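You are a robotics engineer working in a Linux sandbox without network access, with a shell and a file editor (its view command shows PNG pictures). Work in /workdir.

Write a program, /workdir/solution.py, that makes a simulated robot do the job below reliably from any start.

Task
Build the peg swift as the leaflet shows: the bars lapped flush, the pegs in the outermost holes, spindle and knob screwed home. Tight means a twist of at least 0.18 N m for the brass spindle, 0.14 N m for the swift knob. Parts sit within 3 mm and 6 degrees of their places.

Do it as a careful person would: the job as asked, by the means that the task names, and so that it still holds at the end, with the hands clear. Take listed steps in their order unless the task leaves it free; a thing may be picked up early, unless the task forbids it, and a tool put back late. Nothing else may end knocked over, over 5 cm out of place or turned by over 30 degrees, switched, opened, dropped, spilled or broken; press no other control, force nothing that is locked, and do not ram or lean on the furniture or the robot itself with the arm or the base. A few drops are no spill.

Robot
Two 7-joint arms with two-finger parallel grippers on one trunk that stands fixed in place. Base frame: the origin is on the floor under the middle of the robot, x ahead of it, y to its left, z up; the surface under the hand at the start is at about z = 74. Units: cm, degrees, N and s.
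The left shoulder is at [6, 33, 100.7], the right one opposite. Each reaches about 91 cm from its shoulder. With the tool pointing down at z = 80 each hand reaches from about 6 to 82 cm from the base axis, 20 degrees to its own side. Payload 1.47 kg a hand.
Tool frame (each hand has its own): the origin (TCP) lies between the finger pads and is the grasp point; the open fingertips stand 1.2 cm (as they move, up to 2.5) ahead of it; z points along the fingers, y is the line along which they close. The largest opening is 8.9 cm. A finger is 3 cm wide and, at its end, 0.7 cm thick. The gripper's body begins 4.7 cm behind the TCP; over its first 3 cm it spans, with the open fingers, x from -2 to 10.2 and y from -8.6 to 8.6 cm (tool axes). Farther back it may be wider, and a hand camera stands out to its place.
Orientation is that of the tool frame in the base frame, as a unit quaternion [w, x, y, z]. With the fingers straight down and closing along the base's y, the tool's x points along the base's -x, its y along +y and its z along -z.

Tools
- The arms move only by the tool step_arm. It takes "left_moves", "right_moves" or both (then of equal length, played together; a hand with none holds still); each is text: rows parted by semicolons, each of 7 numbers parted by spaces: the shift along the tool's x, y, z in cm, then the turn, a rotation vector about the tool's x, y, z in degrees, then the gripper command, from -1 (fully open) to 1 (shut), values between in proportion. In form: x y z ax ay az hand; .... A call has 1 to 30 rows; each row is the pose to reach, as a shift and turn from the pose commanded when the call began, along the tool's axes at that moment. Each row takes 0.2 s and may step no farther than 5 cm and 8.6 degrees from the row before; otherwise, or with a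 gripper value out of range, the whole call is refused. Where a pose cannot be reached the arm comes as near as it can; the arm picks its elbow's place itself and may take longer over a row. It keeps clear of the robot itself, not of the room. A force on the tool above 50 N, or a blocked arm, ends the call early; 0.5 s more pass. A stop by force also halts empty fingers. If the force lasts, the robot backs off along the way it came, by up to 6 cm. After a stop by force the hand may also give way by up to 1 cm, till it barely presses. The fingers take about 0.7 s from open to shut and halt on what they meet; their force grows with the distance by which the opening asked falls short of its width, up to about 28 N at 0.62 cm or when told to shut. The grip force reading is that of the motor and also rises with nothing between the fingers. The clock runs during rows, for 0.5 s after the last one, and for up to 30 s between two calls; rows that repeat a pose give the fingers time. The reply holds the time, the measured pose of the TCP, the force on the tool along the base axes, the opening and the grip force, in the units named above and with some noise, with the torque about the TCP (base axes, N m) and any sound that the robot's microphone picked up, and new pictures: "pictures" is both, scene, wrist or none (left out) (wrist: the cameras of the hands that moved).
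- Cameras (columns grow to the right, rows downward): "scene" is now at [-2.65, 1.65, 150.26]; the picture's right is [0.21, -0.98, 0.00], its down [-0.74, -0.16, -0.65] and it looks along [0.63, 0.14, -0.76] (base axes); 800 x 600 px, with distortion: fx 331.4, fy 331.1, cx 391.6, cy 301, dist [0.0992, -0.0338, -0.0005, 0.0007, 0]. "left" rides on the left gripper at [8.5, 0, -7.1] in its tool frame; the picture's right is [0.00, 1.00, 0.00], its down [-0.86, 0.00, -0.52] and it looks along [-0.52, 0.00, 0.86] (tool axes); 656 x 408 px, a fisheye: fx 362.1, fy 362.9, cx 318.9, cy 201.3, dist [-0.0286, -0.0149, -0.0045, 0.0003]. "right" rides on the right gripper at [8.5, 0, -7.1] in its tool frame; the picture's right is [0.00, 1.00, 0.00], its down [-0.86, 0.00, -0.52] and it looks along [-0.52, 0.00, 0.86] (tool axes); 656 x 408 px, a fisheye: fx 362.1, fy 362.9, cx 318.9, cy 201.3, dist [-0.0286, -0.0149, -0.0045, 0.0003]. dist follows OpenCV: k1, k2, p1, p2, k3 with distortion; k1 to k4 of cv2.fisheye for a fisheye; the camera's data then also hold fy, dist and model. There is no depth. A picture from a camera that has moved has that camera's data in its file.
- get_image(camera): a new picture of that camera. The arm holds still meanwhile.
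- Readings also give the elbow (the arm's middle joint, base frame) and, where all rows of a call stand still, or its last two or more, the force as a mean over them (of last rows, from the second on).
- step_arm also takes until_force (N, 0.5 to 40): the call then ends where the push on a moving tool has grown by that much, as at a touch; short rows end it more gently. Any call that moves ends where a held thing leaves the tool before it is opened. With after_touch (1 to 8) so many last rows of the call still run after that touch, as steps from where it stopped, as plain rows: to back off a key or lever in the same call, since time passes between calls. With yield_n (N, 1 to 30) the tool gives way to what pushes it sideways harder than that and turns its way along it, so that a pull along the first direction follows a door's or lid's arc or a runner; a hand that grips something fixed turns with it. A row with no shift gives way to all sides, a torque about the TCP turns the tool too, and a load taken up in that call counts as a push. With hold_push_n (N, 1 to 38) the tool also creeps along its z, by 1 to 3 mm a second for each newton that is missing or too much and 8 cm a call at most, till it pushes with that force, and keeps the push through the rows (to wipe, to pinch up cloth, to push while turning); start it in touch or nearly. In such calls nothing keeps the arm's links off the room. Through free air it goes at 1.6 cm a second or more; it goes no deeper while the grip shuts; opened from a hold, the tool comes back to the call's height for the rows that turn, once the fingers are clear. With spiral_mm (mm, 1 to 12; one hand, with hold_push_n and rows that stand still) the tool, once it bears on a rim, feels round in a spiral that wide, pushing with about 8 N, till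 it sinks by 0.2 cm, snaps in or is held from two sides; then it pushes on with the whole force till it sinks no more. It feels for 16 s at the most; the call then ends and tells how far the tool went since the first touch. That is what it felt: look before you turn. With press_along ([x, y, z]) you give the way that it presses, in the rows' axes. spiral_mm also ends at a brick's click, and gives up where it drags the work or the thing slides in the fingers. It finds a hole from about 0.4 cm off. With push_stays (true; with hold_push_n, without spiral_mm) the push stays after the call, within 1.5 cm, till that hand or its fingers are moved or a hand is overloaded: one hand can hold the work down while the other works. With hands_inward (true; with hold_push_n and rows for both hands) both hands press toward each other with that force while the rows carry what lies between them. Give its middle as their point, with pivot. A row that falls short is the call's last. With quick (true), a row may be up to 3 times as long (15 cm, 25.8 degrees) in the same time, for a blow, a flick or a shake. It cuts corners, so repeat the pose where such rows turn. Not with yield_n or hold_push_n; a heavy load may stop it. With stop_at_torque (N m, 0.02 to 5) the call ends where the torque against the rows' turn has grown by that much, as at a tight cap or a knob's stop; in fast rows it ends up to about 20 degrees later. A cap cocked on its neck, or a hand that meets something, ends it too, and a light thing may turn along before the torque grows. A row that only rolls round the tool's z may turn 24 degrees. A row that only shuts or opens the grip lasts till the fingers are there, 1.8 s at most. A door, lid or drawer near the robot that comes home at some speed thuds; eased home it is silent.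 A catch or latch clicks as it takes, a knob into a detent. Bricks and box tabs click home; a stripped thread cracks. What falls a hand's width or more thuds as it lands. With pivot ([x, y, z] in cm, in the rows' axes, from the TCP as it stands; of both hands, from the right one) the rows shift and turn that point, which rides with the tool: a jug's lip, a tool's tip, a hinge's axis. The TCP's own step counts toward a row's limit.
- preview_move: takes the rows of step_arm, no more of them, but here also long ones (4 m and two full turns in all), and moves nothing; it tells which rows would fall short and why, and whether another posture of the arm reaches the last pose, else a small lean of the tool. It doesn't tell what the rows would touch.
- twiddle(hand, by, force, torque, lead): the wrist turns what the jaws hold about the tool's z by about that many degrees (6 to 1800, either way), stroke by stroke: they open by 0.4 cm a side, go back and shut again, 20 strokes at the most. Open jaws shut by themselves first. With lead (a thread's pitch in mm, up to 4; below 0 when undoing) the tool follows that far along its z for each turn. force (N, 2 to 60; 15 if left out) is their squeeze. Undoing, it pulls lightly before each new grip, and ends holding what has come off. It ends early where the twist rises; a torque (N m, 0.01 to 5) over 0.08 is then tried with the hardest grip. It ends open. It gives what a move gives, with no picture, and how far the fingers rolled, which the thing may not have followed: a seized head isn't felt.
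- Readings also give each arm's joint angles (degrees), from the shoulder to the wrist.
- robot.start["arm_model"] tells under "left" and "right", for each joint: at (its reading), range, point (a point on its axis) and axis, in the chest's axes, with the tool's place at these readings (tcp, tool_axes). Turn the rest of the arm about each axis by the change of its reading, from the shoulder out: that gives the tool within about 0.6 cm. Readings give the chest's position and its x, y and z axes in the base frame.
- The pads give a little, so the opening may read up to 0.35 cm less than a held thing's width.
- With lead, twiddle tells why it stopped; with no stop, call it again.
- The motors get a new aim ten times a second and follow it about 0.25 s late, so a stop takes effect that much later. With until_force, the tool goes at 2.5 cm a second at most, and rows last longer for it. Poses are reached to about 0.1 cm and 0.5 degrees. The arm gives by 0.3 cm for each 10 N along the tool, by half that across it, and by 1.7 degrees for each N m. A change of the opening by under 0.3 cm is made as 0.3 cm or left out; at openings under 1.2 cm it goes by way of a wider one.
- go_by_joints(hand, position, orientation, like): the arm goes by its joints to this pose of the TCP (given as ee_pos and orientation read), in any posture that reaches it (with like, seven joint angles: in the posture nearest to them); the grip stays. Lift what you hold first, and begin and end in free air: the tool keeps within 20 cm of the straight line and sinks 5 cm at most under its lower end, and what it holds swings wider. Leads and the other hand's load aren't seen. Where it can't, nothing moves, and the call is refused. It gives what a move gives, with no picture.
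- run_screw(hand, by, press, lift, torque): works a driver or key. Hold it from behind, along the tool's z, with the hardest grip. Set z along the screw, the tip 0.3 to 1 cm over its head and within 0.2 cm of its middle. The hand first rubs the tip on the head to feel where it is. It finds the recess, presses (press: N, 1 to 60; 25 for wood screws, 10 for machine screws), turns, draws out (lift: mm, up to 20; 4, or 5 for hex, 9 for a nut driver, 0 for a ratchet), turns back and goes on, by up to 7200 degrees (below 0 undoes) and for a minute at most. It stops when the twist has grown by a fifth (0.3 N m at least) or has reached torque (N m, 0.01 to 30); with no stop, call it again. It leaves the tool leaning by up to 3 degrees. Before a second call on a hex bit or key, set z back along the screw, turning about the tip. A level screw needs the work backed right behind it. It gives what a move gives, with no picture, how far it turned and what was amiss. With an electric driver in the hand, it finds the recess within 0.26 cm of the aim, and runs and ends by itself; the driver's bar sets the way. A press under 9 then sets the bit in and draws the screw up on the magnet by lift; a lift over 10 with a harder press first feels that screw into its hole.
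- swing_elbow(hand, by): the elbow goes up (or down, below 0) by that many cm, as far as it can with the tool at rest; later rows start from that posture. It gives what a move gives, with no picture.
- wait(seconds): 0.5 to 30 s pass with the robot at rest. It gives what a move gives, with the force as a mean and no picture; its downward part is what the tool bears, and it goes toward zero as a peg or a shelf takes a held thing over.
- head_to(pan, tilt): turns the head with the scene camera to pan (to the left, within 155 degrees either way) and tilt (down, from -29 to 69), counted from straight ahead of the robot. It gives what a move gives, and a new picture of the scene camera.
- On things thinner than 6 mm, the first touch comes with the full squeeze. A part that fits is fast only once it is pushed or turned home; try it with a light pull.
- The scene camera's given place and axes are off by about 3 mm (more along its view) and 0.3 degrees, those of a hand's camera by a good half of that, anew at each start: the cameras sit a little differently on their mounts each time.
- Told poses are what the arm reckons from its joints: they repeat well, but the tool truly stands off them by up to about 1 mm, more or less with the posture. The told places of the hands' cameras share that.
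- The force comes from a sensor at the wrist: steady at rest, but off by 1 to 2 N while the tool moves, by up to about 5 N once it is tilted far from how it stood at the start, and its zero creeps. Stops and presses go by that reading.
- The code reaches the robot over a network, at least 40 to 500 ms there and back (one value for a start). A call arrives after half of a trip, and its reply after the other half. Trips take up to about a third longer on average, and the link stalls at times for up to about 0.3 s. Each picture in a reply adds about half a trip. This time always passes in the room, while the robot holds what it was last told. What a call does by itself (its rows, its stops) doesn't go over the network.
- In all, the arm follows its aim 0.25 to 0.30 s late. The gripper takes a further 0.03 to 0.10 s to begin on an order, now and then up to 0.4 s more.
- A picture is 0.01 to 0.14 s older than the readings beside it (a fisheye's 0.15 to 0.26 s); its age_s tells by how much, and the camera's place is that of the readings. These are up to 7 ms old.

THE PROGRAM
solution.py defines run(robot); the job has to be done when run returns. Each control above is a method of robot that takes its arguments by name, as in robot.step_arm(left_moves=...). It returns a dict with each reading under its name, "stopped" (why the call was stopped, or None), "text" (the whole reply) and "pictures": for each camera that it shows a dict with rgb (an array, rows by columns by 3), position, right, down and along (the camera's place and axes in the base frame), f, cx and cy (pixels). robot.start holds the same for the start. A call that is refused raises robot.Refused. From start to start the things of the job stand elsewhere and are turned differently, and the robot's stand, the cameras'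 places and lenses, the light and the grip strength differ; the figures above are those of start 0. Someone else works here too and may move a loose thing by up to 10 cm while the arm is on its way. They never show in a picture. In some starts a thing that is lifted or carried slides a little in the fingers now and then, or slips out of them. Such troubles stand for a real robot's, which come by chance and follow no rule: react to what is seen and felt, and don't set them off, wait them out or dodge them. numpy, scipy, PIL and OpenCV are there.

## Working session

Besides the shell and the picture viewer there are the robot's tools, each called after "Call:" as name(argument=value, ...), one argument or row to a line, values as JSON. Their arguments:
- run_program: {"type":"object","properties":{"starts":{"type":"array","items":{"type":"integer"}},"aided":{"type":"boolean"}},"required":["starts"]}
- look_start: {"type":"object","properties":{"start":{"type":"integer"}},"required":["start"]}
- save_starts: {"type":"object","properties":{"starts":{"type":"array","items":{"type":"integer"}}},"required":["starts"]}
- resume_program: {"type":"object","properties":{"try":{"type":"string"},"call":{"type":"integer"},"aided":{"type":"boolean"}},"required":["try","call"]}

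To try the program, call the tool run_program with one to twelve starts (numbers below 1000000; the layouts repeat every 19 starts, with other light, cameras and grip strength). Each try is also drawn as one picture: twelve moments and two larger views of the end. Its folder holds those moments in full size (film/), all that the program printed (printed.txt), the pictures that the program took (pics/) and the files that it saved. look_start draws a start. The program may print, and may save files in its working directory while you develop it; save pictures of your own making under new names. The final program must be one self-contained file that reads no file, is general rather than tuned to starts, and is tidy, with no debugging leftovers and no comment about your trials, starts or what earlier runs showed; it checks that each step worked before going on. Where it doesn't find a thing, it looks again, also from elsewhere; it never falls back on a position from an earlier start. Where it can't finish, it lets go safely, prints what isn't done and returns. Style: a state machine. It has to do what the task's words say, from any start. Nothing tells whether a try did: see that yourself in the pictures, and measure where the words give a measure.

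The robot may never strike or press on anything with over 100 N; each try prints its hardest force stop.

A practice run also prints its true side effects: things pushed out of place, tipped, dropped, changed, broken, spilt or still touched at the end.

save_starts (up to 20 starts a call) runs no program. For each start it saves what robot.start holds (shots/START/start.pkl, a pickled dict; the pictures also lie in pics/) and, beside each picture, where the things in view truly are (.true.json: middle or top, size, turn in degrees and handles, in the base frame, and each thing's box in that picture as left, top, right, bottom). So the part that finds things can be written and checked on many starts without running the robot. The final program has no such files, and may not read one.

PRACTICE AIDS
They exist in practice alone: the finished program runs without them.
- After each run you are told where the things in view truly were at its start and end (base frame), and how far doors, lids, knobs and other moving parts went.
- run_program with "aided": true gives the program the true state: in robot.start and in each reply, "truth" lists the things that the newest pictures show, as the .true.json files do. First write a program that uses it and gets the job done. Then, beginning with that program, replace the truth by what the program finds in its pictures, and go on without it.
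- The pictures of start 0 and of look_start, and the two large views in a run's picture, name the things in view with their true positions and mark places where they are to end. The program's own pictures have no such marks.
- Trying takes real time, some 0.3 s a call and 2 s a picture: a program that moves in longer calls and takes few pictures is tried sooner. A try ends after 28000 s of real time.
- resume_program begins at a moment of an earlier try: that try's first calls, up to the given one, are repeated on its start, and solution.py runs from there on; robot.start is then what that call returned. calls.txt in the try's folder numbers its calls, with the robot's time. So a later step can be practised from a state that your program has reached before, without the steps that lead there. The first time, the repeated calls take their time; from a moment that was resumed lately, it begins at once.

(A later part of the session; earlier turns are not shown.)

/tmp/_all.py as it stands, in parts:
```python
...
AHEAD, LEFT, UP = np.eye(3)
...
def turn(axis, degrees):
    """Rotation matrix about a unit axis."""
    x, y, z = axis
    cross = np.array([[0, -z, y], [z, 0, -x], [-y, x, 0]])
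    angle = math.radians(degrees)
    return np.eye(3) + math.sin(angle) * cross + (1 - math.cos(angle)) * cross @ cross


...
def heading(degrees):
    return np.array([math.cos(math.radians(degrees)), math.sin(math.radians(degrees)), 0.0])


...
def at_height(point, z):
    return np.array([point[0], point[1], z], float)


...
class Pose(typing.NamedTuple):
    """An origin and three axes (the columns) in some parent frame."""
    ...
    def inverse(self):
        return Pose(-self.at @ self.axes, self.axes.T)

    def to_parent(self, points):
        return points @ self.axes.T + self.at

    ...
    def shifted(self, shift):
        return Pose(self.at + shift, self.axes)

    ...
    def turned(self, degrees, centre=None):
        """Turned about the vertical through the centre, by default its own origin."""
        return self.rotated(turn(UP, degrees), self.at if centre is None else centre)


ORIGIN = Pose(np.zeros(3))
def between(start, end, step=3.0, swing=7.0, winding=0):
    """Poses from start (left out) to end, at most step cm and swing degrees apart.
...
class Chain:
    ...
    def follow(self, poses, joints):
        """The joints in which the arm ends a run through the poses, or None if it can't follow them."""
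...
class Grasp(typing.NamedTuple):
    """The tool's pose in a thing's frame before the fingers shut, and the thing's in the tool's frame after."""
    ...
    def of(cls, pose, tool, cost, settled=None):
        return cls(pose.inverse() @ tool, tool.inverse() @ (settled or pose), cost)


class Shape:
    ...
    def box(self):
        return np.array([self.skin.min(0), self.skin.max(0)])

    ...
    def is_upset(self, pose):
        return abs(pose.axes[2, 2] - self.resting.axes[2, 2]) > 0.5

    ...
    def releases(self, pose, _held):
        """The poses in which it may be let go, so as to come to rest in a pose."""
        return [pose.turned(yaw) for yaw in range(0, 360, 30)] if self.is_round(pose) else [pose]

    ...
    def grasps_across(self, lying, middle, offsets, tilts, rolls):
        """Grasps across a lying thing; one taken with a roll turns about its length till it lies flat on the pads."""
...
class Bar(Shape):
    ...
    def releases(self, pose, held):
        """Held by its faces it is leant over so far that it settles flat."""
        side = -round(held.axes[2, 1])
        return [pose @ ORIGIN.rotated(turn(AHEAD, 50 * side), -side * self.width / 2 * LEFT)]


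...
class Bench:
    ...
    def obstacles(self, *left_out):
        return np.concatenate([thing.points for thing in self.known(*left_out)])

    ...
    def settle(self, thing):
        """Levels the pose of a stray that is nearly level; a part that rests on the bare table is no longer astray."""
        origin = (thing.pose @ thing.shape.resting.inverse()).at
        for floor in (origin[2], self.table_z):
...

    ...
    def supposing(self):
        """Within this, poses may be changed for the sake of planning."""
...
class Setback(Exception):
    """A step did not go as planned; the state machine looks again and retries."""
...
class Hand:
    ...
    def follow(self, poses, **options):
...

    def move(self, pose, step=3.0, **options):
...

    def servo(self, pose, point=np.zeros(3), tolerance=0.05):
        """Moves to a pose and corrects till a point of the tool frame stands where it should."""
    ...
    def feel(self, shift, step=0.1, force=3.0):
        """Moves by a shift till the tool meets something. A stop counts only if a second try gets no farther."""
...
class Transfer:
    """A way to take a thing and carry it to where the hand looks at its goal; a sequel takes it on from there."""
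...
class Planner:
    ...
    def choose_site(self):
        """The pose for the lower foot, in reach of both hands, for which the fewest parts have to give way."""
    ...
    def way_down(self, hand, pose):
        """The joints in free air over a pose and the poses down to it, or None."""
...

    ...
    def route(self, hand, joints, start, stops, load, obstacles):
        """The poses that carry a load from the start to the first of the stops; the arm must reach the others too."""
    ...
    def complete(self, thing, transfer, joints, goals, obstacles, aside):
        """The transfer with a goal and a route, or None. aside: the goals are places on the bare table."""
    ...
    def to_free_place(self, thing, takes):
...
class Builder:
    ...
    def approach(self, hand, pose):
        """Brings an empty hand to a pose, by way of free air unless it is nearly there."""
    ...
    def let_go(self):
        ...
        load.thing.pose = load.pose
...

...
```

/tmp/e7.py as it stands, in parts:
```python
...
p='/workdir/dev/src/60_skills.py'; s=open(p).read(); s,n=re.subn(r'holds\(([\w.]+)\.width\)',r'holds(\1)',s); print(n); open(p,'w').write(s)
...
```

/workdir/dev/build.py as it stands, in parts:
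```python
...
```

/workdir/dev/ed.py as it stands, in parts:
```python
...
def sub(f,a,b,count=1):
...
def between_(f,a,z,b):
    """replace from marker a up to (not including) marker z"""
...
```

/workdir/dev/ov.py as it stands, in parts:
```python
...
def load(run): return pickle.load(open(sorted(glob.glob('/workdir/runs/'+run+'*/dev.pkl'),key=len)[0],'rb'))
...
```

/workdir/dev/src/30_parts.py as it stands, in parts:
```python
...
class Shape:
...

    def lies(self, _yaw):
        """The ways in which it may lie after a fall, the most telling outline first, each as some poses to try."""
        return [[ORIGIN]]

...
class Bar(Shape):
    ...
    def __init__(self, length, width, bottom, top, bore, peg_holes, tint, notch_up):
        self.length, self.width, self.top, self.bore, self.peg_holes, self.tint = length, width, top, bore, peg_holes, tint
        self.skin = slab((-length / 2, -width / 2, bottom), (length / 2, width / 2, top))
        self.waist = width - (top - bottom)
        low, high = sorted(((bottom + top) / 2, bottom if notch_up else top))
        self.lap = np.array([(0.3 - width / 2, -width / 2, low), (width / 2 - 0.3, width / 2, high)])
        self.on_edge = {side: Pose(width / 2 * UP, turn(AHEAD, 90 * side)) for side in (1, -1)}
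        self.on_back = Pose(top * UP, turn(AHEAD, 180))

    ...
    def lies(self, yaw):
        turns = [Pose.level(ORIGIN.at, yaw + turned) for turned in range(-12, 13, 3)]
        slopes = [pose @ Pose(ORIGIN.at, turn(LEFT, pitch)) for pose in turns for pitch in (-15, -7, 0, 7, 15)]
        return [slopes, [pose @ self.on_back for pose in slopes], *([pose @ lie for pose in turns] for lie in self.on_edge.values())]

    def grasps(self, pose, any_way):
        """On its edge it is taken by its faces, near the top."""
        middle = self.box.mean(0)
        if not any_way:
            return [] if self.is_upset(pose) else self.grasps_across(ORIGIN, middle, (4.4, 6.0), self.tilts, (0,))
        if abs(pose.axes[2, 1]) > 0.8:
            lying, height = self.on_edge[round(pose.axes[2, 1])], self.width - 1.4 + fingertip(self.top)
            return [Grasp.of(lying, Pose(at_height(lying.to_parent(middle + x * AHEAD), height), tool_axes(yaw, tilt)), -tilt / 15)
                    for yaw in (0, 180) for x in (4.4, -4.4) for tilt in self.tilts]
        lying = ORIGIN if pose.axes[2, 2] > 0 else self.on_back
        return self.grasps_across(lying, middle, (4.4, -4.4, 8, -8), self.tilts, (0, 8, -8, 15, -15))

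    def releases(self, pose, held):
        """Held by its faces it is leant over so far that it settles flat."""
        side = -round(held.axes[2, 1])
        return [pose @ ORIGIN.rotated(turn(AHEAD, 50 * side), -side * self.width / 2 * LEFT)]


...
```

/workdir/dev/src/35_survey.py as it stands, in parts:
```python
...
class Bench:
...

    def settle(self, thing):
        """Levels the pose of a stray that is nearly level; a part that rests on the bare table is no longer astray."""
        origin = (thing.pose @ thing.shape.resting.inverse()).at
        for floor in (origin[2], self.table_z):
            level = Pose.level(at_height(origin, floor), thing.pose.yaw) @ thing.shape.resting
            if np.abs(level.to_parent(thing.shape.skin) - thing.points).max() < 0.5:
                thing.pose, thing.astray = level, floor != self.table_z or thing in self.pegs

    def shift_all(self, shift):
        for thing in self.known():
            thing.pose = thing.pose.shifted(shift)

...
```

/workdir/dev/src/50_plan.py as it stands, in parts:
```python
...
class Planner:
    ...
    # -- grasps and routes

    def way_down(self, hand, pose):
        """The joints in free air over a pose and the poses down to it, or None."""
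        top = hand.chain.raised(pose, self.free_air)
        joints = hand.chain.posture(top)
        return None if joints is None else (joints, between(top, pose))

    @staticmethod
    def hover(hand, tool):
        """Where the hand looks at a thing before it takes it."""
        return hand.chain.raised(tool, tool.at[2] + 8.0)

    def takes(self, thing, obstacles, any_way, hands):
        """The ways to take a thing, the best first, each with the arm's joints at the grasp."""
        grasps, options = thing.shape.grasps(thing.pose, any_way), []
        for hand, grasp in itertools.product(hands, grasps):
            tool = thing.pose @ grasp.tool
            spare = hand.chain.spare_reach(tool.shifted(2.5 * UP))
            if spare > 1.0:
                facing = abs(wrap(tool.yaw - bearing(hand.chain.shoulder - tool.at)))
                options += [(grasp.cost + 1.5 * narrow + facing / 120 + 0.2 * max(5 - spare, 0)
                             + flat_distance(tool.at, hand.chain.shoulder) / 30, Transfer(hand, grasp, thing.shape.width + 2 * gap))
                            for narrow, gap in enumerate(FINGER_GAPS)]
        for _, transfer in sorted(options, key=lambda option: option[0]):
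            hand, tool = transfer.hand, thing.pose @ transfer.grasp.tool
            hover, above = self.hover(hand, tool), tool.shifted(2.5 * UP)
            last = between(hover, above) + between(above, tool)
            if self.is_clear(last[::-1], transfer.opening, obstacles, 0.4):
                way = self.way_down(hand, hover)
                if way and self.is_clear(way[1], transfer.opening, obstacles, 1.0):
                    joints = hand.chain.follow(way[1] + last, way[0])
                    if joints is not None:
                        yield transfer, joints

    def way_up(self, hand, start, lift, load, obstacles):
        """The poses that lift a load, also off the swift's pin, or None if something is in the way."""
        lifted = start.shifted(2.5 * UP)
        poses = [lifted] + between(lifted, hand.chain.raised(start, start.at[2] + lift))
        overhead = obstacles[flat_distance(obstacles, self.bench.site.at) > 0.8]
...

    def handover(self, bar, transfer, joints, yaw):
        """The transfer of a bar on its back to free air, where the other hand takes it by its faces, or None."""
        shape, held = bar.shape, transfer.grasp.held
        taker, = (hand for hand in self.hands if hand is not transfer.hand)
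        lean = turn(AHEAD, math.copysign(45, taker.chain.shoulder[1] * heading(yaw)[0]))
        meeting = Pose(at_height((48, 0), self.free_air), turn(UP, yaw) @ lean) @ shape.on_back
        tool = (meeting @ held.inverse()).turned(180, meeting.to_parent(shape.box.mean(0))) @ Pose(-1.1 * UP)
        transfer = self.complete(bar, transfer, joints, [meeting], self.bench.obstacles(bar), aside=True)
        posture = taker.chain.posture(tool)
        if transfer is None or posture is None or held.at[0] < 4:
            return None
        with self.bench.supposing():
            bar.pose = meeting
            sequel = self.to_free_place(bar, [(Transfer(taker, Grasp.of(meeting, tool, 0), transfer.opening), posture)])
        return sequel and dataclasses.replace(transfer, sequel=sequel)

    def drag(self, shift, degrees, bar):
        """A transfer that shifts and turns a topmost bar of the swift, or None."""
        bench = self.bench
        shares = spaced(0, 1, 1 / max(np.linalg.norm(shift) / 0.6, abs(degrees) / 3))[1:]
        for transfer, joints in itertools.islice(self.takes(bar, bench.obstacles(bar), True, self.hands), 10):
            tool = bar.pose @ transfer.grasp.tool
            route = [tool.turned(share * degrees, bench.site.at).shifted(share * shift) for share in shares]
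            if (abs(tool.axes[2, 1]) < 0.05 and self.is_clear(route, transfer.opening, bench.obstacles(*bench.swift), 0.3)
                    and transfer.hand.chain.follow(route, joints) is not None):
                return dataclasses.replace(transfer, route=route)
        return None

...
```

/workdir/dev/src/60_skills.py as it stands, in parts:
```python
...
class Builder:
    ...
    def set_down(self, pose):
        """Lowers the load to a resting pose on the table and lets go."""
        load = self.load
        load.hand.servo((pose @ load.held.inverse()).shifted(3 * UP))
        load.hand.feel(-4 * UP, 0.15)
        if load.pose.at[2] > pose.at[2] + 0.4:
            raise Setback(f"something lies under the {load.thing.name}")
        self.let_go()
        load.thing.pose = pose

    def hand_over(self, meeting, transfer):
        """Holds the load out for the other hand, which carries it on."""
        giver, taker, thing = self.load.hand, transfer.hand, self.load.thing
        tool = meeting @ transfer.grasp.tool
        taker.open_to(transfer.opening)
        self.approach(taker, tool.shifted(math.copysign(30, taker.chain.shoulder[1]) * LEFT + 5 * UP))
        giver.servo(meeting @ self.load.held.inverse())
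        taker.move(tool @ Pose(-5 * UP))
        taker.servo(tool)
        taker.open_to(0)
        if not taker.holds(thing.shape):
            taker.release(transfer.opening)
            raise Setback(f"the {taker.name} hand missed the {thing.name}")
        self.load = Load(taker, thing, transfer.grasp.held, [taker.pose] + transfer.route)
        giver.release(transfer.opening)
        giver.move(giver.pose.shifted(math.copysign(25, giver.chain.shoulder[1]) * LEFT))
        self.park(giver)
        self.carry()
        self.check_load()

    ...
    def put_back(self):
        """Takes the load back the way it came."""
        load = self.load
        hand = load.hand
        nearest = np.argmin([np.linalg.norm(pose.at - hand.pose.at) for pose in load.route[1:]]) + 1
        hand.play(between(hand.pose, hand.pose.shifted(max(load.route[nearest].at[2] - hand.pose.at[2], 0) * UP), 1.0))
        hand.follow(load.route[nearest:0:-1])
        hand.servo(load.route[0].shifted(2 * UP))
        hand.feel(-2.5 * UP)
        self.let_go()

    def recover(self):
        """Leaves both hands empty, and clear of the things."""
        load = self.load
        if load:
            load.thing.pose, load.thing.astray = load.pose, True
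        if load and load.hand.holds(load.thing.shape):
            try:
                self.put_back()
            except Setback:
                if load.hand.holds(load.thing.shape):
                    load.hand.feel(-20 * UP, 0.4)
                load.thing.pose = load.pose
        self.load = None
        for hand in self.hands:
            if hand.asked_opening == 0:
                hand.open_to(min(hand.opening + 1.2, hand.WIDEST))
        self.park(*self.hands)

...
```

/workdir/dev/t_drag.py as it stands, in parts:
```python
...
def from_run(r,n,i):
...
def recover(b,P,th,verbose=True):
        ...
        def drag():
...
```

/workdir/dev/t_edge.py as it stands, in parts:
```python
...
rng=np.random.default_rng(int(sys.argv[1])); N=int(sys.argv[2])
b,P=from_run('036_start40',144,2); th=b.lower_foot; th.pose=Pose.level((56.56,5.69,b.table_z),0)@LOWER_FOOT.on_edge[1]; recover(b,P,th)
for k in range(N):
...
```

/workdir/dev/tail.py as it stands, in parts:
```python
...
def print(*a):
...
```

```bash
cd /workdir && python dev/lg.py runs/038_start50 243 252; sed -n '/== SPINDLE at call 366/,/== SPINDLE at call 400/p' runs/038_start53/verbose.txt | cut -c1-200; ls runs/038_start50/film | head -20
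```

```text
243 step r 5 {} t551.0 [ 49.   -34.67  81.57] [-0.2 -0.3 -1.9] [-0.02  0.02  0.  ] 2.01 27.7  
244 step r 9 {} t553.6 [ 50.62 -36.83  82.66] [-0.3 -0.2 -1.7] [-0.02  0.02  0.04] 2.01 28.0  
245 step r 1 {'pictures': 'wrist'} t554.5 [ 50.6  -36.86  82.69] [-0.3 -0.3 -1.8] [-0.02  0.01  0.05] 2.01 28.3  
246 step r 2 {} t555.8 [ 50.66 -36.83  81.58] [-0.4 -0.3 -1.9] [-0.02  0.01  0.04] 2.01 27.3  
247 step r 2 {} t557.0 [ 50.65 -36.82  81.59] [-0.4 -0.4 -1.9] [-0.01  0.01  0.05] 2.01 28.2  
248 step r 2 {} t558.1 [ 50.57 -36.86  81.62] [-0.2 -0.3 -1.8] [-0.02  0.03  0.03] 2.01 28.0  
249 step r 27 {'until_force': 3.0} t561.7 [ 50.56 -36.86  79.98] [-0.3 -0.1 -1.9] [-0.05  0.    0.02] 2.01 27.6 stopped in row 14 (right hand): the force on the tool changed by as mu 
250 step r 16 {'until_force': 3.0} t562.8 [ 50.57 -36.82  80.05] [-1.1 -0.4 -1. ] [ 0.01 -0.03  0.05] 2.01 28.1 stopped in row 2 (right hand): the force on the tool changed by as muc 
251 step r 3 {} t564.2 [ 50.53 -36.85  82.56] [-0.5  0.  -1.9] [-0.05  0.01  0.03] 2.01 27.9  
252 step r 10 {} t566.9 [ 49.08 -34.68  81.61] [-0.1 -0.2 -1.8] [-0.03  0.03  0.  ] 2.01 27.7  
== SPINDLE at call 366
   [367] survey t 852 cpu 246 missing []
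   [371] fit locate share 0.86 -> [ 65.69 -12.27  75.5 ] -56.9 
While standing the spindle in the feet: there is no way to take the spindle.
== SPINDLE at call 374
   [375] survey t 871 cpu 251 missing []
   [379] fit locate share 0.86 -> [ 65.66 -12.15  75.5 ] -56.9 
   [383] feel left False tcp [ 65.54 -11.97  77.13]
   [385] grip spindle left at [ 65.66 -12.15  75.5 ] yaw -237 z [ 0.39 -0.59 -0.71] open 2.88 held [-1.01  0.    1.29] goal (array([ 66.  , -12.  ,  75.51]), array([-1.,  0.,  0.]))
   [388] fit in_hand share 0.80 -> [ 66.  -12.   79.6] -56.9 moved [ 0.06 -0.02 -0.04] [ 0.01  0.53 -0.1 ]
   [395] feel left True tcp [ 65.94 -11.87  77.13] load z 1.55
== SPINDLE at call 400
00_0s.png
01_45s.png
02_111s.png
03_177s.png
04_309s.png
05_447s.png
06_775s.png
07_896s.png
08_1072s.png
09_1271s.png
10_1624s.png
11_1829s.png
```

```bash
cd /workdir && cat dev/ed.py && python - <<'E'
exec(open('/workdir/dev/ed.py').read())
sub('30','''    def lies(self, _yaw):
        """The ways in which it may lie after a fall''','''    def lying(self, _pose):
        """The pose on the bare table that is most like a pose."""
        return self.resting

    def lies(self, _yaw):
        """The ways in which it may lie after a fall''')
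between_('30','''    def grasps(self, pose, any_way):
        """On its edge''','''    def releases(self, pose, held):
        """Held by''','''    def lying(self, pose):
        return max((ORIGIN, self.on_back, *self.on_edges), key=lambda lying: lying.axes[2] @ pose.axes[2])

    def grasps(self, pose, any_way):
        """On its edge it is taken by its faces, near the top."""
        middle, lying = self.box.mean(0), self.lying(pose)
        if not any_way:
            return [] if self.is_upset(pose) else self.grasps_across(lying, middle, (4.4, 6.0), self.tilts, (0,))
        floor = (self.width - 1.7) * abs(lying.axes[2, 1])
        return self.grasps_across(lying.shifted(-floor * UP), middle + floor / 2 * lying.axes[2], (4.4, -4.4, 8, -8), self.tilts,
                                  (0, 8, -8, 15, -15))

''')
sub('30',"self.on_edge = {side: Pose(width / 2 * UP, turn(AHEAD, 90 * side)) for side in (1, -1)}","self.on_edges = [Pose(width / 2 * UP, turn(AHEAD, roll)) for roll in (90, -90)]")
sub('30',"for lie in self.on_edge.values())","for lie in self.on_edges)")
between_('35','''    def settle(self, thing):''','''    def shift_all''','''    def settle(self, thing):
        """Levels the pose of a stray that is nearly level; a part that rests aright on the table is no longer astray."""
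        shape = thing.shape
        level = shape.lying(thing.pose).turned(thing.pose.yaw, ORIGIN.at)
        shift = (thing.points - level.to_parent(shape.skin)).mean(0)
        for floor in (shift[2], self.table_z):
            pose = level.shifted(at_height(shift, floor))
            if np.abs(pose.to_parent(shape.skin) - thing.points).max() < 0.5:
                thing.pose, thing.astray = pose, floor != self.table_z or thing in self.pegs or shape.is_upset(pose)

''')
between_('60','''        load.hand.feel(-4 * UP, 0.15)''','''    def hand_over''','''        for force in (3.0, 6.0):
            load.hand.feel((pose.at[2] - 1 - load.pose.at[2]) * UP, 0.15, force)
            if load.pose.at[2] < pose.at[2] + 0.4:
                self.let_go()
                load.thing.pose = pose
                return
        raise Setback(f"something lies under the {load.thing.name}")

''')
sub('60','''self.approach(taker, tool.shifted(math.copysign(30, taker.chain.shoulder[1]) * LEFT + 5 * UP))''','''self.approach(taker, self.planner.standby(taker, tool))''')
sub('60','''giver.move(giver.pose.shifted(math.copysign(25, giver.chain.shoulder[1]) * LEFT))''','''giver.move(self.planner.standby(giver, giver.pose))''')
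between_('50','''    def handover(self''','''    def drag(self''','''    @staticmethod
    def standby(hand, tool):
        """Where a hand is out of the other's way before and after a handover."""
        return tool.shifted(math.copysign(22, hand.chain.shoulder[1]) * LEFT + 3 * UP)

    def handover(self, bar, transfer, joints, yaw):
        """The transfer of a bar on its back to free air, where the other hand takes it by its faces, or None."""
        shape, held = bar.shape, transfer.grasp.held
        taker, = (hand for hand in self.hands if hand is not transfer.hand)
        lean = turn(AHEAD, math.copysign(45, taker.chain.shoulder[1] * heading(yaw)[0]))
        meeting = Pose(at_height((48, 0), self.free_air), turn(UP, yaw) @ lean) @ shape.on_back
        tool = (meeting @ held.inverse()).turned(180, meeting.to_parent(shape.box.mean(0))) @ Pose(-1.1 * UP)
        standby = self.standby(taker, tool)
        way = self.way_down(taker, standby) if held.at[0] > 4 else None
        posture = way and taker.chain.follow(way[1] + between(standby, tool), way[0])
        if posture is None:
            return None
        transfer = self.complete(bar, transfer, joints, [meeting], self.bench.obstacles(bar), aside=True)
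        with self.bench.supposing():
            bar.pose = meeting
            sequel = transfer and self.to_free_place(bar, [(Transfer(taker, Grasp.of(meeting, tool, 0), transfer.opening), posture)])
        return sequel and dataclasses.replace(transfer, sequel=sequel)

''')
E
sed -i 's/on_edge\[1\]/on_edges[0]/g' dev/t_edge.py
cat > /tmp/t1.py <<'E'
exec(open('/workdir/dev/t_drag.py').read().split("if __name__=='__main__':\n    for r")[0])
b,P=from_run('038_start51',530,51%19); th=b.lower_arm; print(th.pose); b.settle(th); print(th.pose,th.astray)
g=th.shape.grasps(th.pose,True); print([x.held.at for x in g[:16]])
recover(b,P,th)
for r,i in (('038_start50',50),('038_start51',51),('038_start52',52)):
    b,P=from_run(r,40,i%19); th=b.lower_foot; b.planned_site=P.choose_site(); th.pose=th.pose@th.shape.on_back; th.astray=True; recover(b,P,th)
E
python /tmp/t1.py; python dev/t_edge.py 1 12; python dev/t_edge.py 2 12 back
```

```text
import glob
def sub(f,a,b,count=1):
    p=glob.glob('/workdir/dev/src/%s*'%f)[0] if f[0].isdigit() else f
    s=open(p).read(); assert s.count(a)==count,(p,a,s.count(a)); open(p,'w').write(s.replace(a,b))
def between_(f,a,z,b):
    """replace from marker a up to (not including) marker z"""
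    p=glob.glob('/workdir/dev/src/%s*'%f)[0]; s=open(p).read(); assert s.count(a)==1,(a,s.count(a)); i=s.index(a); j=s.index(z,i+1) if z else len(s)
    open(p,'w').write(s[:i]+b+s[j:])
Pose(at=array([ 53.41, -31.7 ,  75.63]), axes=array([[-0.  , -0.14, -0.99],
       [ 1.  , -0.01, -0.  ],
       [-0.01, -0.99,  0.14]]))
Pose(at=array([ 53.42, -31.7 ,  75.87]), axes=array([[-0., -0., -1.],
       [ 1., -0., -0.],
       [ 0., -1.,  0.]])) True
[array([ 4.4 , -0.91,  2.82]), array([ 4.4 , -0.93,  3.23]), array([ 4.4 , -0.88,  3.23]), array([ 4.4 , -1.01,  3.57]), array([ 4.4 , -0.8 ,  3.57]), array([ 3.7 , -0.91,  4.22]), array([ 3.38, -0.95,  4.56]), array([ 3.38, -0.86,  4.56]), array([ 3.09, -1.05,  4.83]), array([ 3.09, -0.76,  4.83]), array([ 2.48, -0.91,  5.18]), array([ 2.14, -0.95,  5.45]), array([ 2.14, -0.86,  5.45]), array([ 1.89, -1.05,  5.7 ]), array([ 1.89, -0.76,  5.7 ]), array([-4.4 , -0.91,  2.82])]
ASIDE lower arm:r y90 t0 o2.0>(51,-40) y90 n10 up1 1s
OK lower arm:r y90 t0 o2.0>(58,-1) y160 n19
HANDOVER
ASIDE lower foot:l y135 t45 o2.0>(65,20) y90 n26 up1 1s
OK lower foot:l y90 t0 o2.0>(52,-7) y45 n14
HANDOVER
ASIDE lower foot:l y135 t45 o2.0>(67,22) y75 n27 up1 1s
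ASIDE spindle:r y136 t33 o2.0>(52,-18) y76 n13 up0 1s
ASIDE knob:r y-180 t15 o2.0>(64,-48) y-180 n10 up1 0s
OK lower foot:l y-105 t0 o2.0>(58,-1) y-165 n13
HANDOVER
ASIDE lower foot:l y135 t45 o2.0>(54,59) y-150 n29 up1 1s
ASIDE spindle:r y164 t0 o2.0>(66,-34) y134 n9 up0 1s
OK lower foot:l y-150 t0 o2.0>(58,0) y-165 n22
ASIDE lower foot:l y0 t0 o2.0>(45,-30) y90 n19 up1 1s
OK lower foot:r y-90 t0 o2.0>(56,2) y-180 n17
0 LOWER_FOOT 036_start43 [ 74. -18.] r19 ASIDE lower foot:r y152 t0 o | OK lower foot:r y152 t0 o2.0 1s
1 UPPER_FOOT 036_start44 [76. 29.] r30 ASIDE upper foot:l y91 t0 o2 | OK upper foot:l y106 t0 o2.0 2s
2 LOWER_ARM 036_start48 [43. 33.] r24 ASIDE lower arm:l y-98 t0 o2 | OK lower arm:l y-143 t0 o2.0 1s
3 UPPER_ARM 036_start44 [65. 30.] r28 ASIDE upper arm:l y-107 t0 o | OK upper arm:l y-152 t0 o2.0 0s
4 LOWER_FOOT 036_start42 [63.  1.] r5 ASIDE lower foot:r y-81 t0 o | OK lower foot:r y129 t0 o2.0 1s
5 UPPER_FOOT 036_start41 [69.  9.] r21 ASIDE upper foot:l y-112 t0  | OK upper foot:l y-142 t0 o2. 1s
6 LOWER_ARM 036_start42 [52. 37.] r36 ASIDE lower arm:l y-102 t0 o | OK lower arm:l y-87 t0 o2.0> 0s
7 UPPER_ARM 036_start44 [65. 44.] r42 ASIDE upper arm:l y-158 t0 o | OK upper arm:l y-143 t0 o2.0 0s
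8 LOWER_FOOT 036_start41 [ 75. -23.] r32 ASIDE lower foot:r y139 t0 o | OK lower foot:r y169 t0 o2.0 1s
9 UPPER_FOOT 036_start39 [63. 27.] r24 ASIDE upper foot:l y150 t0 o | OK upper foot:l y135 t0 o2.0 1s
10 LOWER_ARM 036_start38 [55. 33.] r23 ASIDE lower arm:l y-132 t0 o | OK lower arm:l y-117 t0 o2.0 1s
11 UPPER_ARM 036_start46 [71.  9.] r19 DRAG [0. 0.] 20 serves True  | ASIDE upper arm:l y120 t15 o | OK upper arm:l y120 t0 o2.0> 6s
ASIDE lower foot:l y0 t0 o2.0>(45,-30) y90 n19 up1 1s
OK lower foot:r y-90 t0 o2.0>(56,2) y-180 n17
0 LOWER_FOOT 036_start48 [57.  9.] r3 HANDOVER | ASIDE lower foot:r y45 t45 o | OK lower foot:l y105 t0 o2.0 1s
1 UPPER_FOOT 036_start41 [62. 15.] r21 HANDOVER | ASIDE upper foot:r y-135 t45 | OK upper foot:r y-135 t0 o2. 1s
2 LOWER_ARM 036_start39 [52. 31.] r26 HANDOVER | ASIDE lower arm:r y-135 t45  | OK lower arm:r y-105 t0 o2.0 2s
3 UPPER_ARM 036_start46 [62. 26.] r27 DRAG [ 0.  -2.5] 0 serves Tr | HANDOVER | ASIDE upper arm:r y45 t45 o2 | OK upper arm:r y165 t0 o2.0> 6s
4 LOWER_FOOT 036_start44 [64. -1.] r4 HANDOVER | ASIDE lower foot:l y135 t45  | OK lower foot:r y-90 t0 o2.0 4s
5 UPPER_FOOT 036_start44 [77. 27.] r30 HANDOVER | ASIDE upper foot:r y45 t45 o | OK upper foot:r y90 t0 o2.0> 2s
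6 LOWER_ARM 036_start42 [49. 35.] r34 HANDOVER | ASIDE lower arm:r y45 t45 o2 | OK lower arm:r y165 t0 o2.0> 1s
7 UPPER_ARM 036_start48 [61. 46.] r34 HANDOVER | ASIDE upper arm:r y-135 t45  | OK upper arm:r y165 t0 o2.0> 2s
8 LOWER_FOOT 036_start41 [74. -7.] r21 HANDOVER | ASIDE lower foot:l y135 t45  | OK lower foot:l y-150 t0 o2. 1s
9 UPPER_FOOT 036_start48 [68. 30.] r22 HANDOVER | ASIDE upper foot:r y45 t45 o | OK upper foot:l y105 t0 o2.0 1s
10 LOWER_ARM 036_start49 [60. 33.] r32 HANDOVER | ASIDE lower arm:r y45 t45 o2 | OK lower arm:r y150 t0 o2.0> 1s
11 UPPER_ARM 036_start49 [61. 37.] r35 HANDOVER | ASIDE upper arm:r y45 t45 o2 | OK upper arm:r y165 t0 o2.0> 1s
```

```bash
cd /workdir && python - <<'E'
exec(open('/workdir/dev/ed.py').read())
sub('50',"math.copysign(22, hand.chain.shoulder[1]) * LEFT + 3 * UP","math.copysign(26, hand.chain.shoulder[1]) * LEFT + 5 * UP")
sub('60','''        hand.servo(load.route[0].shifted(2 * UP))
        hand.feel(-2.5 * UP)
        self.let_go()
''','''        hand.servo(load.route[0].shifted(2 * UP))
        if not hand.feel(-3 * UP):
            raise Setback(f"nothing bears the {load.thing.name}")
        self.let_go()
''')
sub('60',"load.hand.feel(-20 * UP, 0.4)","load.hand.feel(-28 * UP, 0.4)")
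E
python /tmp/t1.py | tail -14; python dev/t_edge.py 3 12 back | cut -c1-150; python dev/build.py upset=FOOT,ARM stop=KNOB limit=4000 setbacks=4 seed=3
```

```text
ASIDE lower arm:r y90 t0 o2.0>(51,-40) y90 n10 up1 1s
OK lower arm:r y90 t0 o2.0>(58,-1) y160 n19
HANDOVER
ASIDE lower foot:l y135 t45 o2.0>(65,20) y90 n26 up1 1s
OK lower foot:l y90 t0 o2.0>(52,-7) y45 n14
HANDOVER
ASIDE lower foot:l y135 t45 o2.0>(67,22) y75 n27 up1 1s
ASIDE spindle:r y136 t33 o2.0>(52,-18) y76 n13 up0 1s
ASIDE knob:r y-180 t15 o2.0>(64,-48) y-180 n10 up1 0s
OK lower foot:l y-105 t0 o2.0>(58,-1) y-165 n13
HANDOVER
ASIDE lower foot:l y135 t45 o2.0>(54,59) y-150 n29 up1 1s
ASIDE spindle:r y164 t0 o2.0>(66,-34) y134 n9 up0 1s
OK lower foot:l y-150 t0 o2.0>(58,0) y-165 n22
ASIDE lower foot:l y0 t0 o2.0>(45,-30) y90 n19 up1 1s
OK lower foot:r y-90 t0 o2.0>(56,2) y-180 n17
0 LOWER_FOOT 036_start47 [61.  7.] r7 HANDOVER | ASIDE lower foot:r y-135 t45 | OK lower foot:r y-150 t0 o2. 1s
1 UPPER_FOOT 036_start39 [66. 33.] r30 HANDOVER | ASIDE upper foot:r y-135 t45 | OK upper foot:r y90 t0 o2.0> 1s
2 LOWER_ARM 036_start43 [50. 16.] r23 HANDOVER | ASIDE lower arm:r y45 t45 o2 | OK lower arm:r y105 t0 o2.0> 1s
3 UPPER_ARM 036_start41 [62. 37.] r40 HANDOVER | ASIDE upper arm:r y-135 t45  | OK upper arm:r y-150 t0 o2.0 1s
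4 LOWER_FOOT 036_start46 [58. -6.] r6 HANDOVER | ASIDE lower foot:l y-45 t45  | OK lower foot:l y-165 t0 o2. 1s
5 UPPER_FOOT 036_start49 [59. 12.] r10 HANDOVER | ASIDE upper foot:l y-45 t45  | OK upper foot:l y-90 t0 o2.0 2s
6 LOWER_ARM 036_start49 [55. 31.] r29 HANDOVER | ASIDE lower arm:r y45 t45 o2 | OK lower arm:r y150 t0 o2.0> 1s
7 UPPER_ARM 036_start46 [72. 17.] r24 HANDOVER | ASIDE upper arm:r y45 t45 o2 | OK upper arm:r y165 t0 o2.0> 6s
8 LOWER_FOOT 036_start41 [70. -5.] r17 HANDOVER | ASIDE lower foot:r y-135 t45 | OK lower foot:r y150 t0 o2.0 1s
9 UPPER_FOOT 036_start41 [76. 10.] r28 HANDOVER | ASIDE upper foot:l y135 t47  | OK upper foot:l y-150 t0 o2. 1s
10 LOWER_ARM 036_start46 [56. 31.] r32 HANDOVER | ASIDE lower arm:r y-135 t45  | OK lower arm:r y90 t0 o2.0>( 1s
11 UPPER_ARM 036_start49 [66. 25.] r25 DRAG [0. 0.] 20 serves True  | HANDOVER | ASIDE upper arm:r y-135 t47  | OK upper arm:r y-150 t0 o2.0 2s
2525 lines
```

Call:
run_program(
  starts=[51,52,54],
)

```text
start 51: the program ran to its end; ended at 1929 s after 788 calls; force stops 0; side effects: none; picture: runs/039_start51/film.png
truly, at the start (base frame, cm): 
truly, at the end (base frame, cm): lower swift foot middle [58.4, -0.7, 75.1], turned -165.0 degrees; swift cross foot middle [58.3, -0.7, 75.1], turned 105.0 degrees; swift arm middle [58.4, -0.7, 81.1], turned 160.0 degrees; swift arm middle [58.4, -0.7, 81.1], turned -110.0 degrees; swift peg middle [62.2, -28.0, 80.0], turned -90.0 degrees; swift peg middle [69.2, -28.0, 80.0], turned -90.0 degrees; swift peg middle [62.3, -34.0, 80.0], turned -90.0 degrees; swift peg middle [69.3, -34.0, 80.0], turned -90.0 degrees; brass spindle middle [58.4, -0.7, 78.8], turned 168.0 degrees; swift knob middle [64.0, -47.9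, 75.1], turned -99.0 degrees
   [41] DROPPED upset lower foot back True
   [281] DROPPED upset upper foot edge True
   [526] DROPPED upset lower arm edge True
   [650] DROPPED upset upper arm back True
stopped on purpose

start 52: the program ran to its end; ended at 936 s after 396 calls; force stops 0; side effects: none; picture: runs/039_start52/film.png
truly, at the start (base frame, cm): 
truly, at the end (base frame, cm): 
   [41] DROPPED upset lower foot back True
While laying down the lower foot: the spindle is not where it was.
   [269] DROPPED upset upper foot edge True
While standing the spindle in the feet: there is no way to take the spindle.
While standing the spindle in the feet: there is no way to take the spindle.
While standing the spindle in the feet: there is no way to take the spindle.
While standing the spindle in the feet: there is no way to take the spindle.
Not done: standing the spindle in the feet; screwing the spindle home; putting on the washer; putting on the lower arm; lapping th

start 54: the program ran to its end; ended at 1677 s after 696 calls; force stops 0; side effects: none; picture: runs/039_start54/film.png
truly, at the start (base frame, cm): 
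truly, at the end (base frame, cm): lower swift foot middle [55.4, 1.9, 75.1], turned -1.0 degrees; swift cross foot middle [55.3, 2.0, 75.1], turned -91.0 degrees; swift arm middle [55.4, 1.9, 81.1], turned -19.0 degrees; swift arm middle [55.4, 1.9, 81.1], turned -109.0 degrees; swift peg middle [70.4, -15.7, 80.0], turned -111.0 degrees; swift peg middle [76.9, -18.3, 80.0], turned -111.0 degrees; swift peg middle [68.2, -21.3, 80.0], turned -111.0 degrees; swift peg middle [74.7, -23.8, 80.0], turned -111.0 degrees; brass spindle middle [55.4, 1.9, 78.8], turned -178.0 degrees; swift knob middle [48.2, -24.0, 75.1], turned -111.0 degrees
While laying down the lower foot: the robot refused go_by_joints: it found no way there; nothing moved.
   [139] DROPPED upset upper foot edge True
   [387] DROPPED upset lower arm back True
   [525] DROPPED upset upper arm back True
While lapping the upper arm over it: the upper arm has slipped out.
stopped on purpose
```

View /workdir/runs/039_start52/film.png

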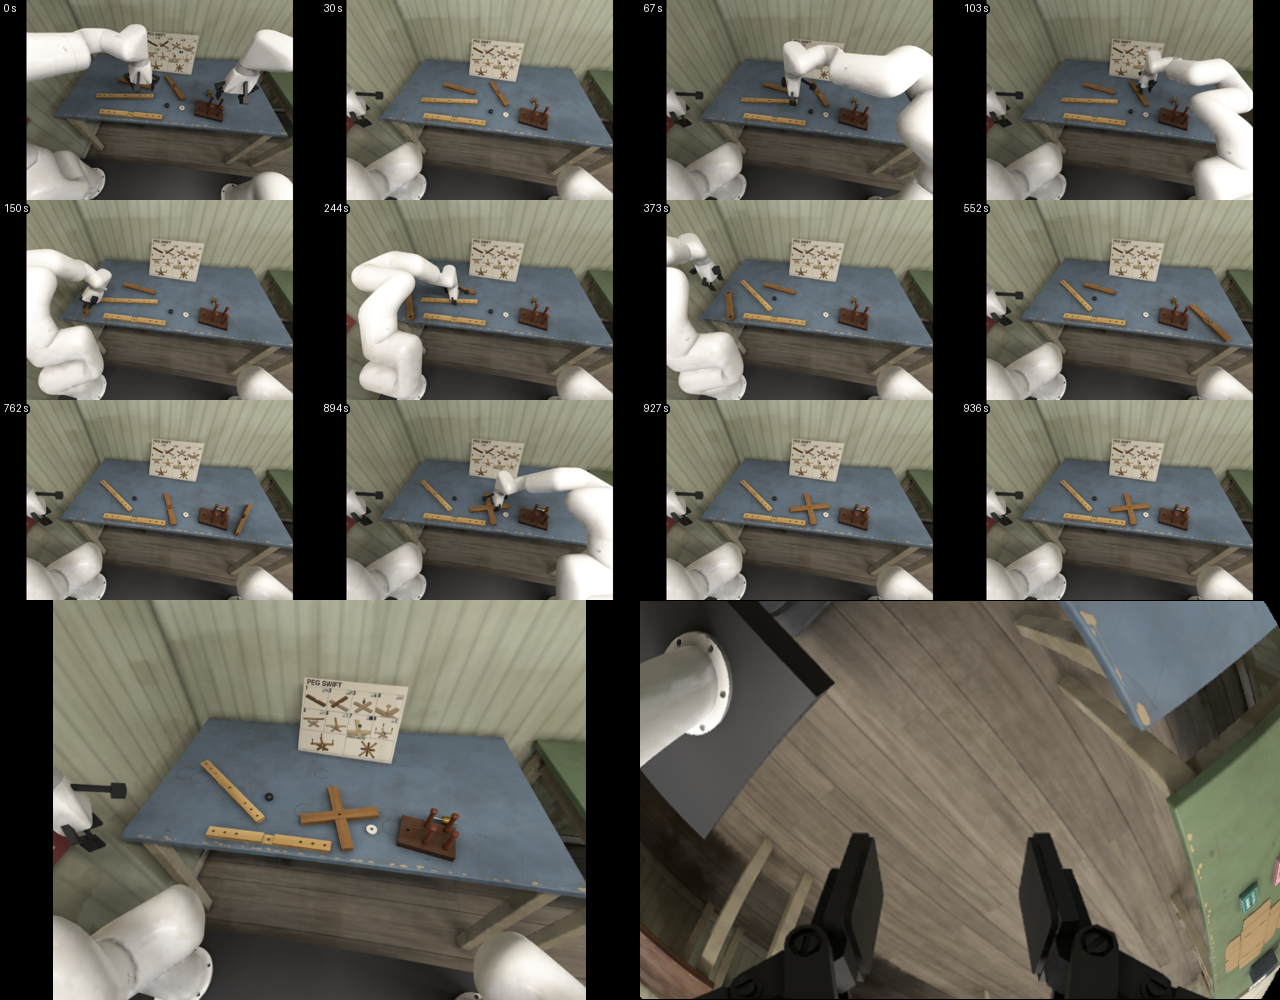

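```bash
cd /workdir; ls runs/039_start52 runs/039_start54; grep -v -e "fit bars" -e " roll " runs/039_start52/verbose.txt | cut -c1-190 | sed -n '9,200p'
```

```text
runs/039_start52:
calls.txt
dev.pkl
film
film.png
log.pkl
pics
printed.txt
solution.py
verbose.txt

runs/039_start54:
calls.txt
dev.pkl
film
film.png
log.pkl
pics
printed.txt
solution.py
verbose.txt
== LOWER_FOOT at call 40
   [41] survey t 90 cpu 12 missing []
   [45] fit locate share 0.77 -> [74.37 -5.24 76.22] -151.7 
   [49] feel right False tcp [67.39 -8.98 76.82]
   [52] grip lower foot right at [74.37 -5.24 76.22] yaw -152 z [-0.  0. -1.] open 4.00 held [ 8.   -0.    0.53] goal (array([ 46.92,  -1.07, 100.57]), array([ 0.  ,  0.71, -0.71]))
   [55] fit in_hand share 0.77 -> [ 46.78  -1.08 104.56] -45.0 moved [ 0.06  0.01 -0.06] [-0.17 -0.55 -0.17]
   [72] fit in_hand share 0.81 -> [53.79 59.02 78.84] -141.4 moved [0.35 0.   0.58] [-0.01 -5.4   0.1 ]
   [79] feel left True tcp [46.59 53.64 78.45] load z 1.70
   [41] DROPPED upset lower foot back True
   [91] fit STRAY share 0.74 -> [53.63 57.6  74.32] -150.0 up [0.   0.45 0.89]
   [91] fit STRAY share 0.95 -> [53.44 58.08 76.2 ] 30.0 up [ 0.    0.01 -1.  ]
   [91] fit STRAY share 0.49 -> [53.27 56.23 77.19] -150.0 up [ 0.    0.97 -0.25]
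   [91] fit STRAY share 0.49 -> [52.52 59.35 77.16] -150.0 up [ 0.   -0.97 -0.23]
   [95] survey t 219 cpu 48 missing []
   [99] fit locate share 1.00 -> [60.79 30.85 74.05] -265.1 
   [107] feel left False tcp [61.24 26.5  76.77]
   [110] grip upper arm left at [60.79 30.85 74.05] yaw -265 z [ 0. -0. -1.] open 3.61 held [-4.4   0.    2.72] goal (array([66.  , 44.  , 74.05]), array([0., 0., 1.]))
   [111] fit has_shifted share 0.80 -> [60.73 30.84 74.06] -265.1 
   [114] fit in_hand share 0.89 -> [66.   43.98 78.12] 50.0 moved [ 0.01 -0.02 -0.04] [ 0.03 -0.32  0.01]
   [118] feel left True tcp [63.18 40.69 76.76] load z 0.01
== LOWER_FOOT at call 123
   [130] fit STRAY share 0.69 -> [53.6  57.61 74.29] 30.0 up [-0.   -0.42  0.91]
   [130] fit STRAY share 0.95 -> [53.43 58.08 76.18] -150.0 up [-0.   -0.01 -1.  ]
   [130] fit STRAY share 0.50 -> [51.7  58.86 77.16] 30.0 up [-0.    0.97 -0.25]
   [130] fit STRAY share 0.49 -> [54.1  56.7  77.11] 30.0 up [-0.   -0.97 -0.23]
   [134] survey t 314 cpu 80 missing []
   [138] fit locate share 0.91 -> [55.22 -0.56 74.05] -0.0 
   [146] feel left False tcp [55.24 -0.58 76.83]
   [148] grip knob left at [55.22 -0.56 74.05] yaw -220 z [ 0. -0. -1.] open 3.12 held [0.   0.   2.76] goal (array([64.  , 28.  , 74.05]), array([0., 0., 1.]))
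   [151] fit in_hand share 0.81 -> [63.85 28.   77.92] -180.1 moved [-0.02 -0.01 -0.03] [-0.   -0.12  0.  ]
   [155] feel left True tcp [64.06 28.01 76.85] load z 0.02
== LOWER_FOOT at call 160
   [167] fit STRAY share 0.72 -> [53.61 57.63 74.33] -150.0 up [0.   0.42 0.91]
   [167] fit STRAY share 0.93 -> [53.42 58.1  76.22] 30.0 up [ 0.    0.01 -1.  ]
   [167] fit STRAY share 0.48 -> [53.2  56.2  77.15] -150.0 up [ 0.    0.97 -0.23]
   [167] fit STRAY share 0.31 -> [52.25 57.39 79.39] -150.0 up [ 0.   -1.    0.09]
   [171] survey t 410 cpu 114 missing []
   [175] fit locate share 0.87 -> [53.4  58.09 76.21] 30.0 
   [183] feel left False tcp [49.59 55.95 76.79]
   [185] grip lower foot left at [53.4  58.09 76.21] yaw -150 z [-0.    0.01 -1.  ] open 4.00 held [4.4  0.   0.53] goal (array([ 46.92,   1.07, 100.57]), array([ 0.  ,  0.71, -0.71]))
   [189] fit in_hand share 0.73 -> [ 47.02   1.07 104.69] -134.4 moved [ 0.01 -0.03  0.03] [ 0.06 -0.23 -0.28]
   [209] fit in_hand share 0.96 -> [ 53.54 -49.52  79.86] -149.5 moved [ 0.01  0.04 -0.13] [-0.04  0.24  0.06]
   [214] feel right True tcp [ 57.9  -47.93  78.29] load z 1.45
== LOWER_FOOT at call 219
   [226] fit STRAY share 0.97 -> [ 54.03 -49.82  74.02] -149.4 up [0.   0.01 1.  ]
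   [226] fit STRAY share 0.78 -> [ 54.03 -49.8   76.37] 30.6 up [ 0.   -0.01 -1.  ]
   [226] fit STRAY share 0.42 -> [ 55.39 -51.11  75.44] -149.4 up [-0.    1.    0.07]
   [226] fit STRAY share 0.42 -> [ 54.18 -49.1   75.57] -149.4 up [-0.   -1.   -0.07]
   [230] survey t 552 cpu 152 missing []
   [234] fit locate share 0.15 -> [ 67.05 -31.24  75.46] -145.1 
While laying down the lower foot: the spindle is not where it was.
== LOWER_FOOT at call 237
   [238] survey t 574 cpu 159 missing []
   [242] fit locate share 1.00 -> [ 54.04 -49.77  74.05] 30.5 
   [247] feel right False tcp [ 50.26 -51.96  76.78]
   [250] grip lower foot right at [ 54.04 -49.77  74.05] yaw -149 z [ 0. -0. -1.] open 4.00 held [4.4  0.   2.68] goal (array([58.  ,  0.5 , 74.05]), array([0., 0., 1.]))
   [251] fit has_shifted share 0.69 -> [ 54.06 -49.67  74.16] 30.5 
   [254] fit in_hand share 0.78 -> [59.16 -4.34 77.64] 15.2 moved [ 0.02 -0.01  0.07] [-0.06 -0.13 -0.04]
   [262] feel right True tcp [53.79 -0.65 76.67] load z -0.06
   [265] fit is_seated share 0.99 -> [58.02  0.45 74.01] 15.0 
   [265] is_seated lower foot True rise -0.04
Done: laying down the lower foot.
== UPPER_FOOT at call 268
   [269] survey t 626 cpu 164 missing []
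   [273] fit locate share 0.76 -> [74.88 26.62 76.21] -103.8 
   [280] feel left False tcp [73.84 22.37 76.75]
   [282] grip upper foot left at [74.88 26.62 76.21] yaw -103 z [-0.  0. -1.] open 4.00 held [ 4.4  -0.    0.53] goal (array([ 46.92,   1.07, 100.57]), array([ 0.  ,  0.71, -0.71]))
   [285] fit in_hand share 0.51 -> [ 46.49   0.99 104.59] -135.4 moved [-0.29  0.01 -0.18] [ 0.03 -0.01  0.24]
   [305] fit in_hand share 0.62 -> [ 55.02 -48.38  80.27] 150.0 moved [-0.01  0.03 -0.17] [-0.   -0.34 -0.15]
   [308] feel right True tcp [ 51.83 -44.96  78.75] load z 2.11
   [269] DROPPED upset upper foot edge True
   [320] fit STRAY share 0.40 -> [ 55.36 -46.75  75.54] -210.0 up [0.   0.32 0.95]
   [320] fit STRAY share 0.41 -> [ 55.75 -46.12  77.77] -30.0 up [ 0.   -0.31 -0.95]
   [320] fit STRAY share 0.86 -> [ 54.59 -48.    76.05] 150.0 up [0. 1. 0.]
   [320] fit STRAY share 0.95 -> [ 55.77 -45.97  76.05] 150.0 up [ 0. -1. -0.]
   [324] survey t 762 cpu 203 missing []
   [328] fit locate share 0.99 -> [ 55.78 -46.01  76.06] 150.0 
   [332] feel right False tcp [ 62.18 -51.07  79.03]
   [334] grip upper foot right at [ 55.78 -46.01  76.06] yaw -210 z [ 0. -0. -1.] open 2.00 held [-8.   -1.18  2.98] goal (array([ 55.81, -48.69,  75.58]), array([ 0.  , -0.77,  0.64]))
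   [337] fit in_hand share 0.89 -> [ 55.83 -48.72  79.64] -194.7 moved [-0.01  0.05 -0.04] [ 0.26  0.24 -0.08]
   [340] feel right True tcp [ 63.81 -49.73  78.49] load z 1.47
== UPPER_FOOT at call 345
   [352] fit STRAY share 0.86 -> [ 55.83 -48.69  74.06] -198.4 up [-0.    0.01  1.  ]
   [352] fit STRAY share 0.59 -> [ 55.91 -48.24  76.71] -18.3 up [ 0.   -0.4  -0.92]
   [352] fit STRAY share 0.42 -> [ 55.22 -49.15  75.32] 161.6 up [-0.    1.   -0.07]
   [352] fit STRAY share 0.43 -> [ 55.56 -48.1   75.21] 161.6 up [ 0.   -1.    0.05]
   [356] survey t 849 cpu 236 missing []
   [360] fit locate share 1.00 -> [ 55.86 -48.66  74.05] -198.4 
   [364] feel right False tcp [ 51.67 -47.23  76.73]
   [366] grip upper foot right at [ 55.86 -48.66  74.05] yaw -198 z [-0.   -0.01 -1.  ] open 4.00 held [4.4  0.   2.68] goal (array([58.03,  0.46, 74.05]), array([0., 0., 1.]))
   [367] fit has_shifted share 1.00 -> [ 55.94 -48.73  74.17] -198.4 
   [370] fit in_hand share 0.79 -> [53.46 -1.02 78.6 ] -75.6 moved [-0.11 -0.    0.46] [ 0.1  -3.77 -0.04]
   [378] feel right True tcp [59.14 -3.86 76.93] load z -0.00
   [381] fit is_seated share 0.94 -> [57.96  0.48 74.04] -74.9 
   [381] is_seated upper foot True rise -0.01
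Done: lapping the upper foot over it.
== SPINDLE at call 384
   [385] survey t 903 cpu 241 missing []
   [389] fit locate share 0.76 -> [ 60.66 -36.39  75.53] 79.0 
While standing the spindle in the feet: there is no way to take the spindle.
== SPINDLE at call 392
   [393] survey t 923 cpu 245 missing []
While standing the spindle in the feet: there is no way to take the spindle.
== SPINDLE at call 393
   [394] survey t 927 cpu 249 missing []
While standing the spindle in the feet: there is no way to take the spindle.
== SPINDLE at call 394
   [395] survey t 932 cpu 252 missing []
While standing the spindle in the feet: there is no way to take the spindle.
Not done: standing the spindle in the feet; screwing the spindle home; putting on the washer; putting on the lower arm; lapping the upper arm over it; starting the knob on its thread; screwi
```

```bash
cd /workdir && python dev/ov.py r039_start52 234 389 c=2 z=1; grep -n -B6 -A4 "refused" runs/039_start54/verbose.txt | cut -c1-200; python - <<'E'
import pickle
n0,L=pickle.load(open('/workdir/runs/039_start54/log.pkl','rb'))
for i,(c,kw,o) in enumerate(L):
    if 'refused' in o:
        print(i,c,kw,o); p=L[i-1][2]; print({k:p[k] for k in p if 'joint' in k or 'ee_pos' in k or 'elbow' in k})
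E
```

```text
5-   [12] survey t 31 cpu 8 missing []
6-   [17] fit mount share 1.00 -> [45.09 29.75 74.  ] -269.6 
7-   [31] fit mount share 0.88 -> [44.93 29.91 73.96] -269.6 
8-Done: finding the table and setting up the cameras.
9-== LOWER_FOOT at call 40
10-   [41] survey t 93 cpu 12 missing []
11:While laying down the lower foot: the robot refused go_by_joints: it found no way there; nothing moved.
12-== LOWER_FOOT at call 42
13-   [49] fit STRAY share 0.77 -> [68.88  0.04 74.  ] -2.6 up [0.   0.04 1.  ]
14-   [49] fit STRAY share 0.69 -> [68.87 -0.08 76.37] -182.7 up [ 0.   -0.09 -1.  ]
15-   [49] fit STRAY share 0.27 -> [68.87  0.24 74.19] -2.6 up [ 0.    1.   -0.07]
42 go_by_joints {'hand': 'left', 'position': [63.98628335933051, 1.0065738848617531, 98.96091473324411], 'like': [28.87834146544126, 43.15081424497414, -0.0053103386478360005, 51.186904155315894, 0.002140908860063715, 85.64526518483873, 27.386747596000887], 'orientation': [7.332227348743905e-05, 0.9999143142563215, -0.013089689699580142, 0.00013708655378943973]} {'refused': 'the robot refused go_by_joints: it found no way there; nothing moved'}
{'left_ee_pos': [26.48, 54.99, 99.82], 'left_joint angles': [-46.2, -35.1, -0.7, 143.1, -0.4, 71.9, -97.5], 'left_elbow': [-2.71, 23.99, 127.7], 'right_ee_pos': [26.51, -54.97, 99.82], 'right_joint angles': [-46.3, -35.0, -0.6, 143.0, -0.3, 72.0, -97.9], 'right_elbow': [-2.71, -23.99, 127.69], "left joints allow a turn about the tool's z of": [160.0, -350.0]}
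```

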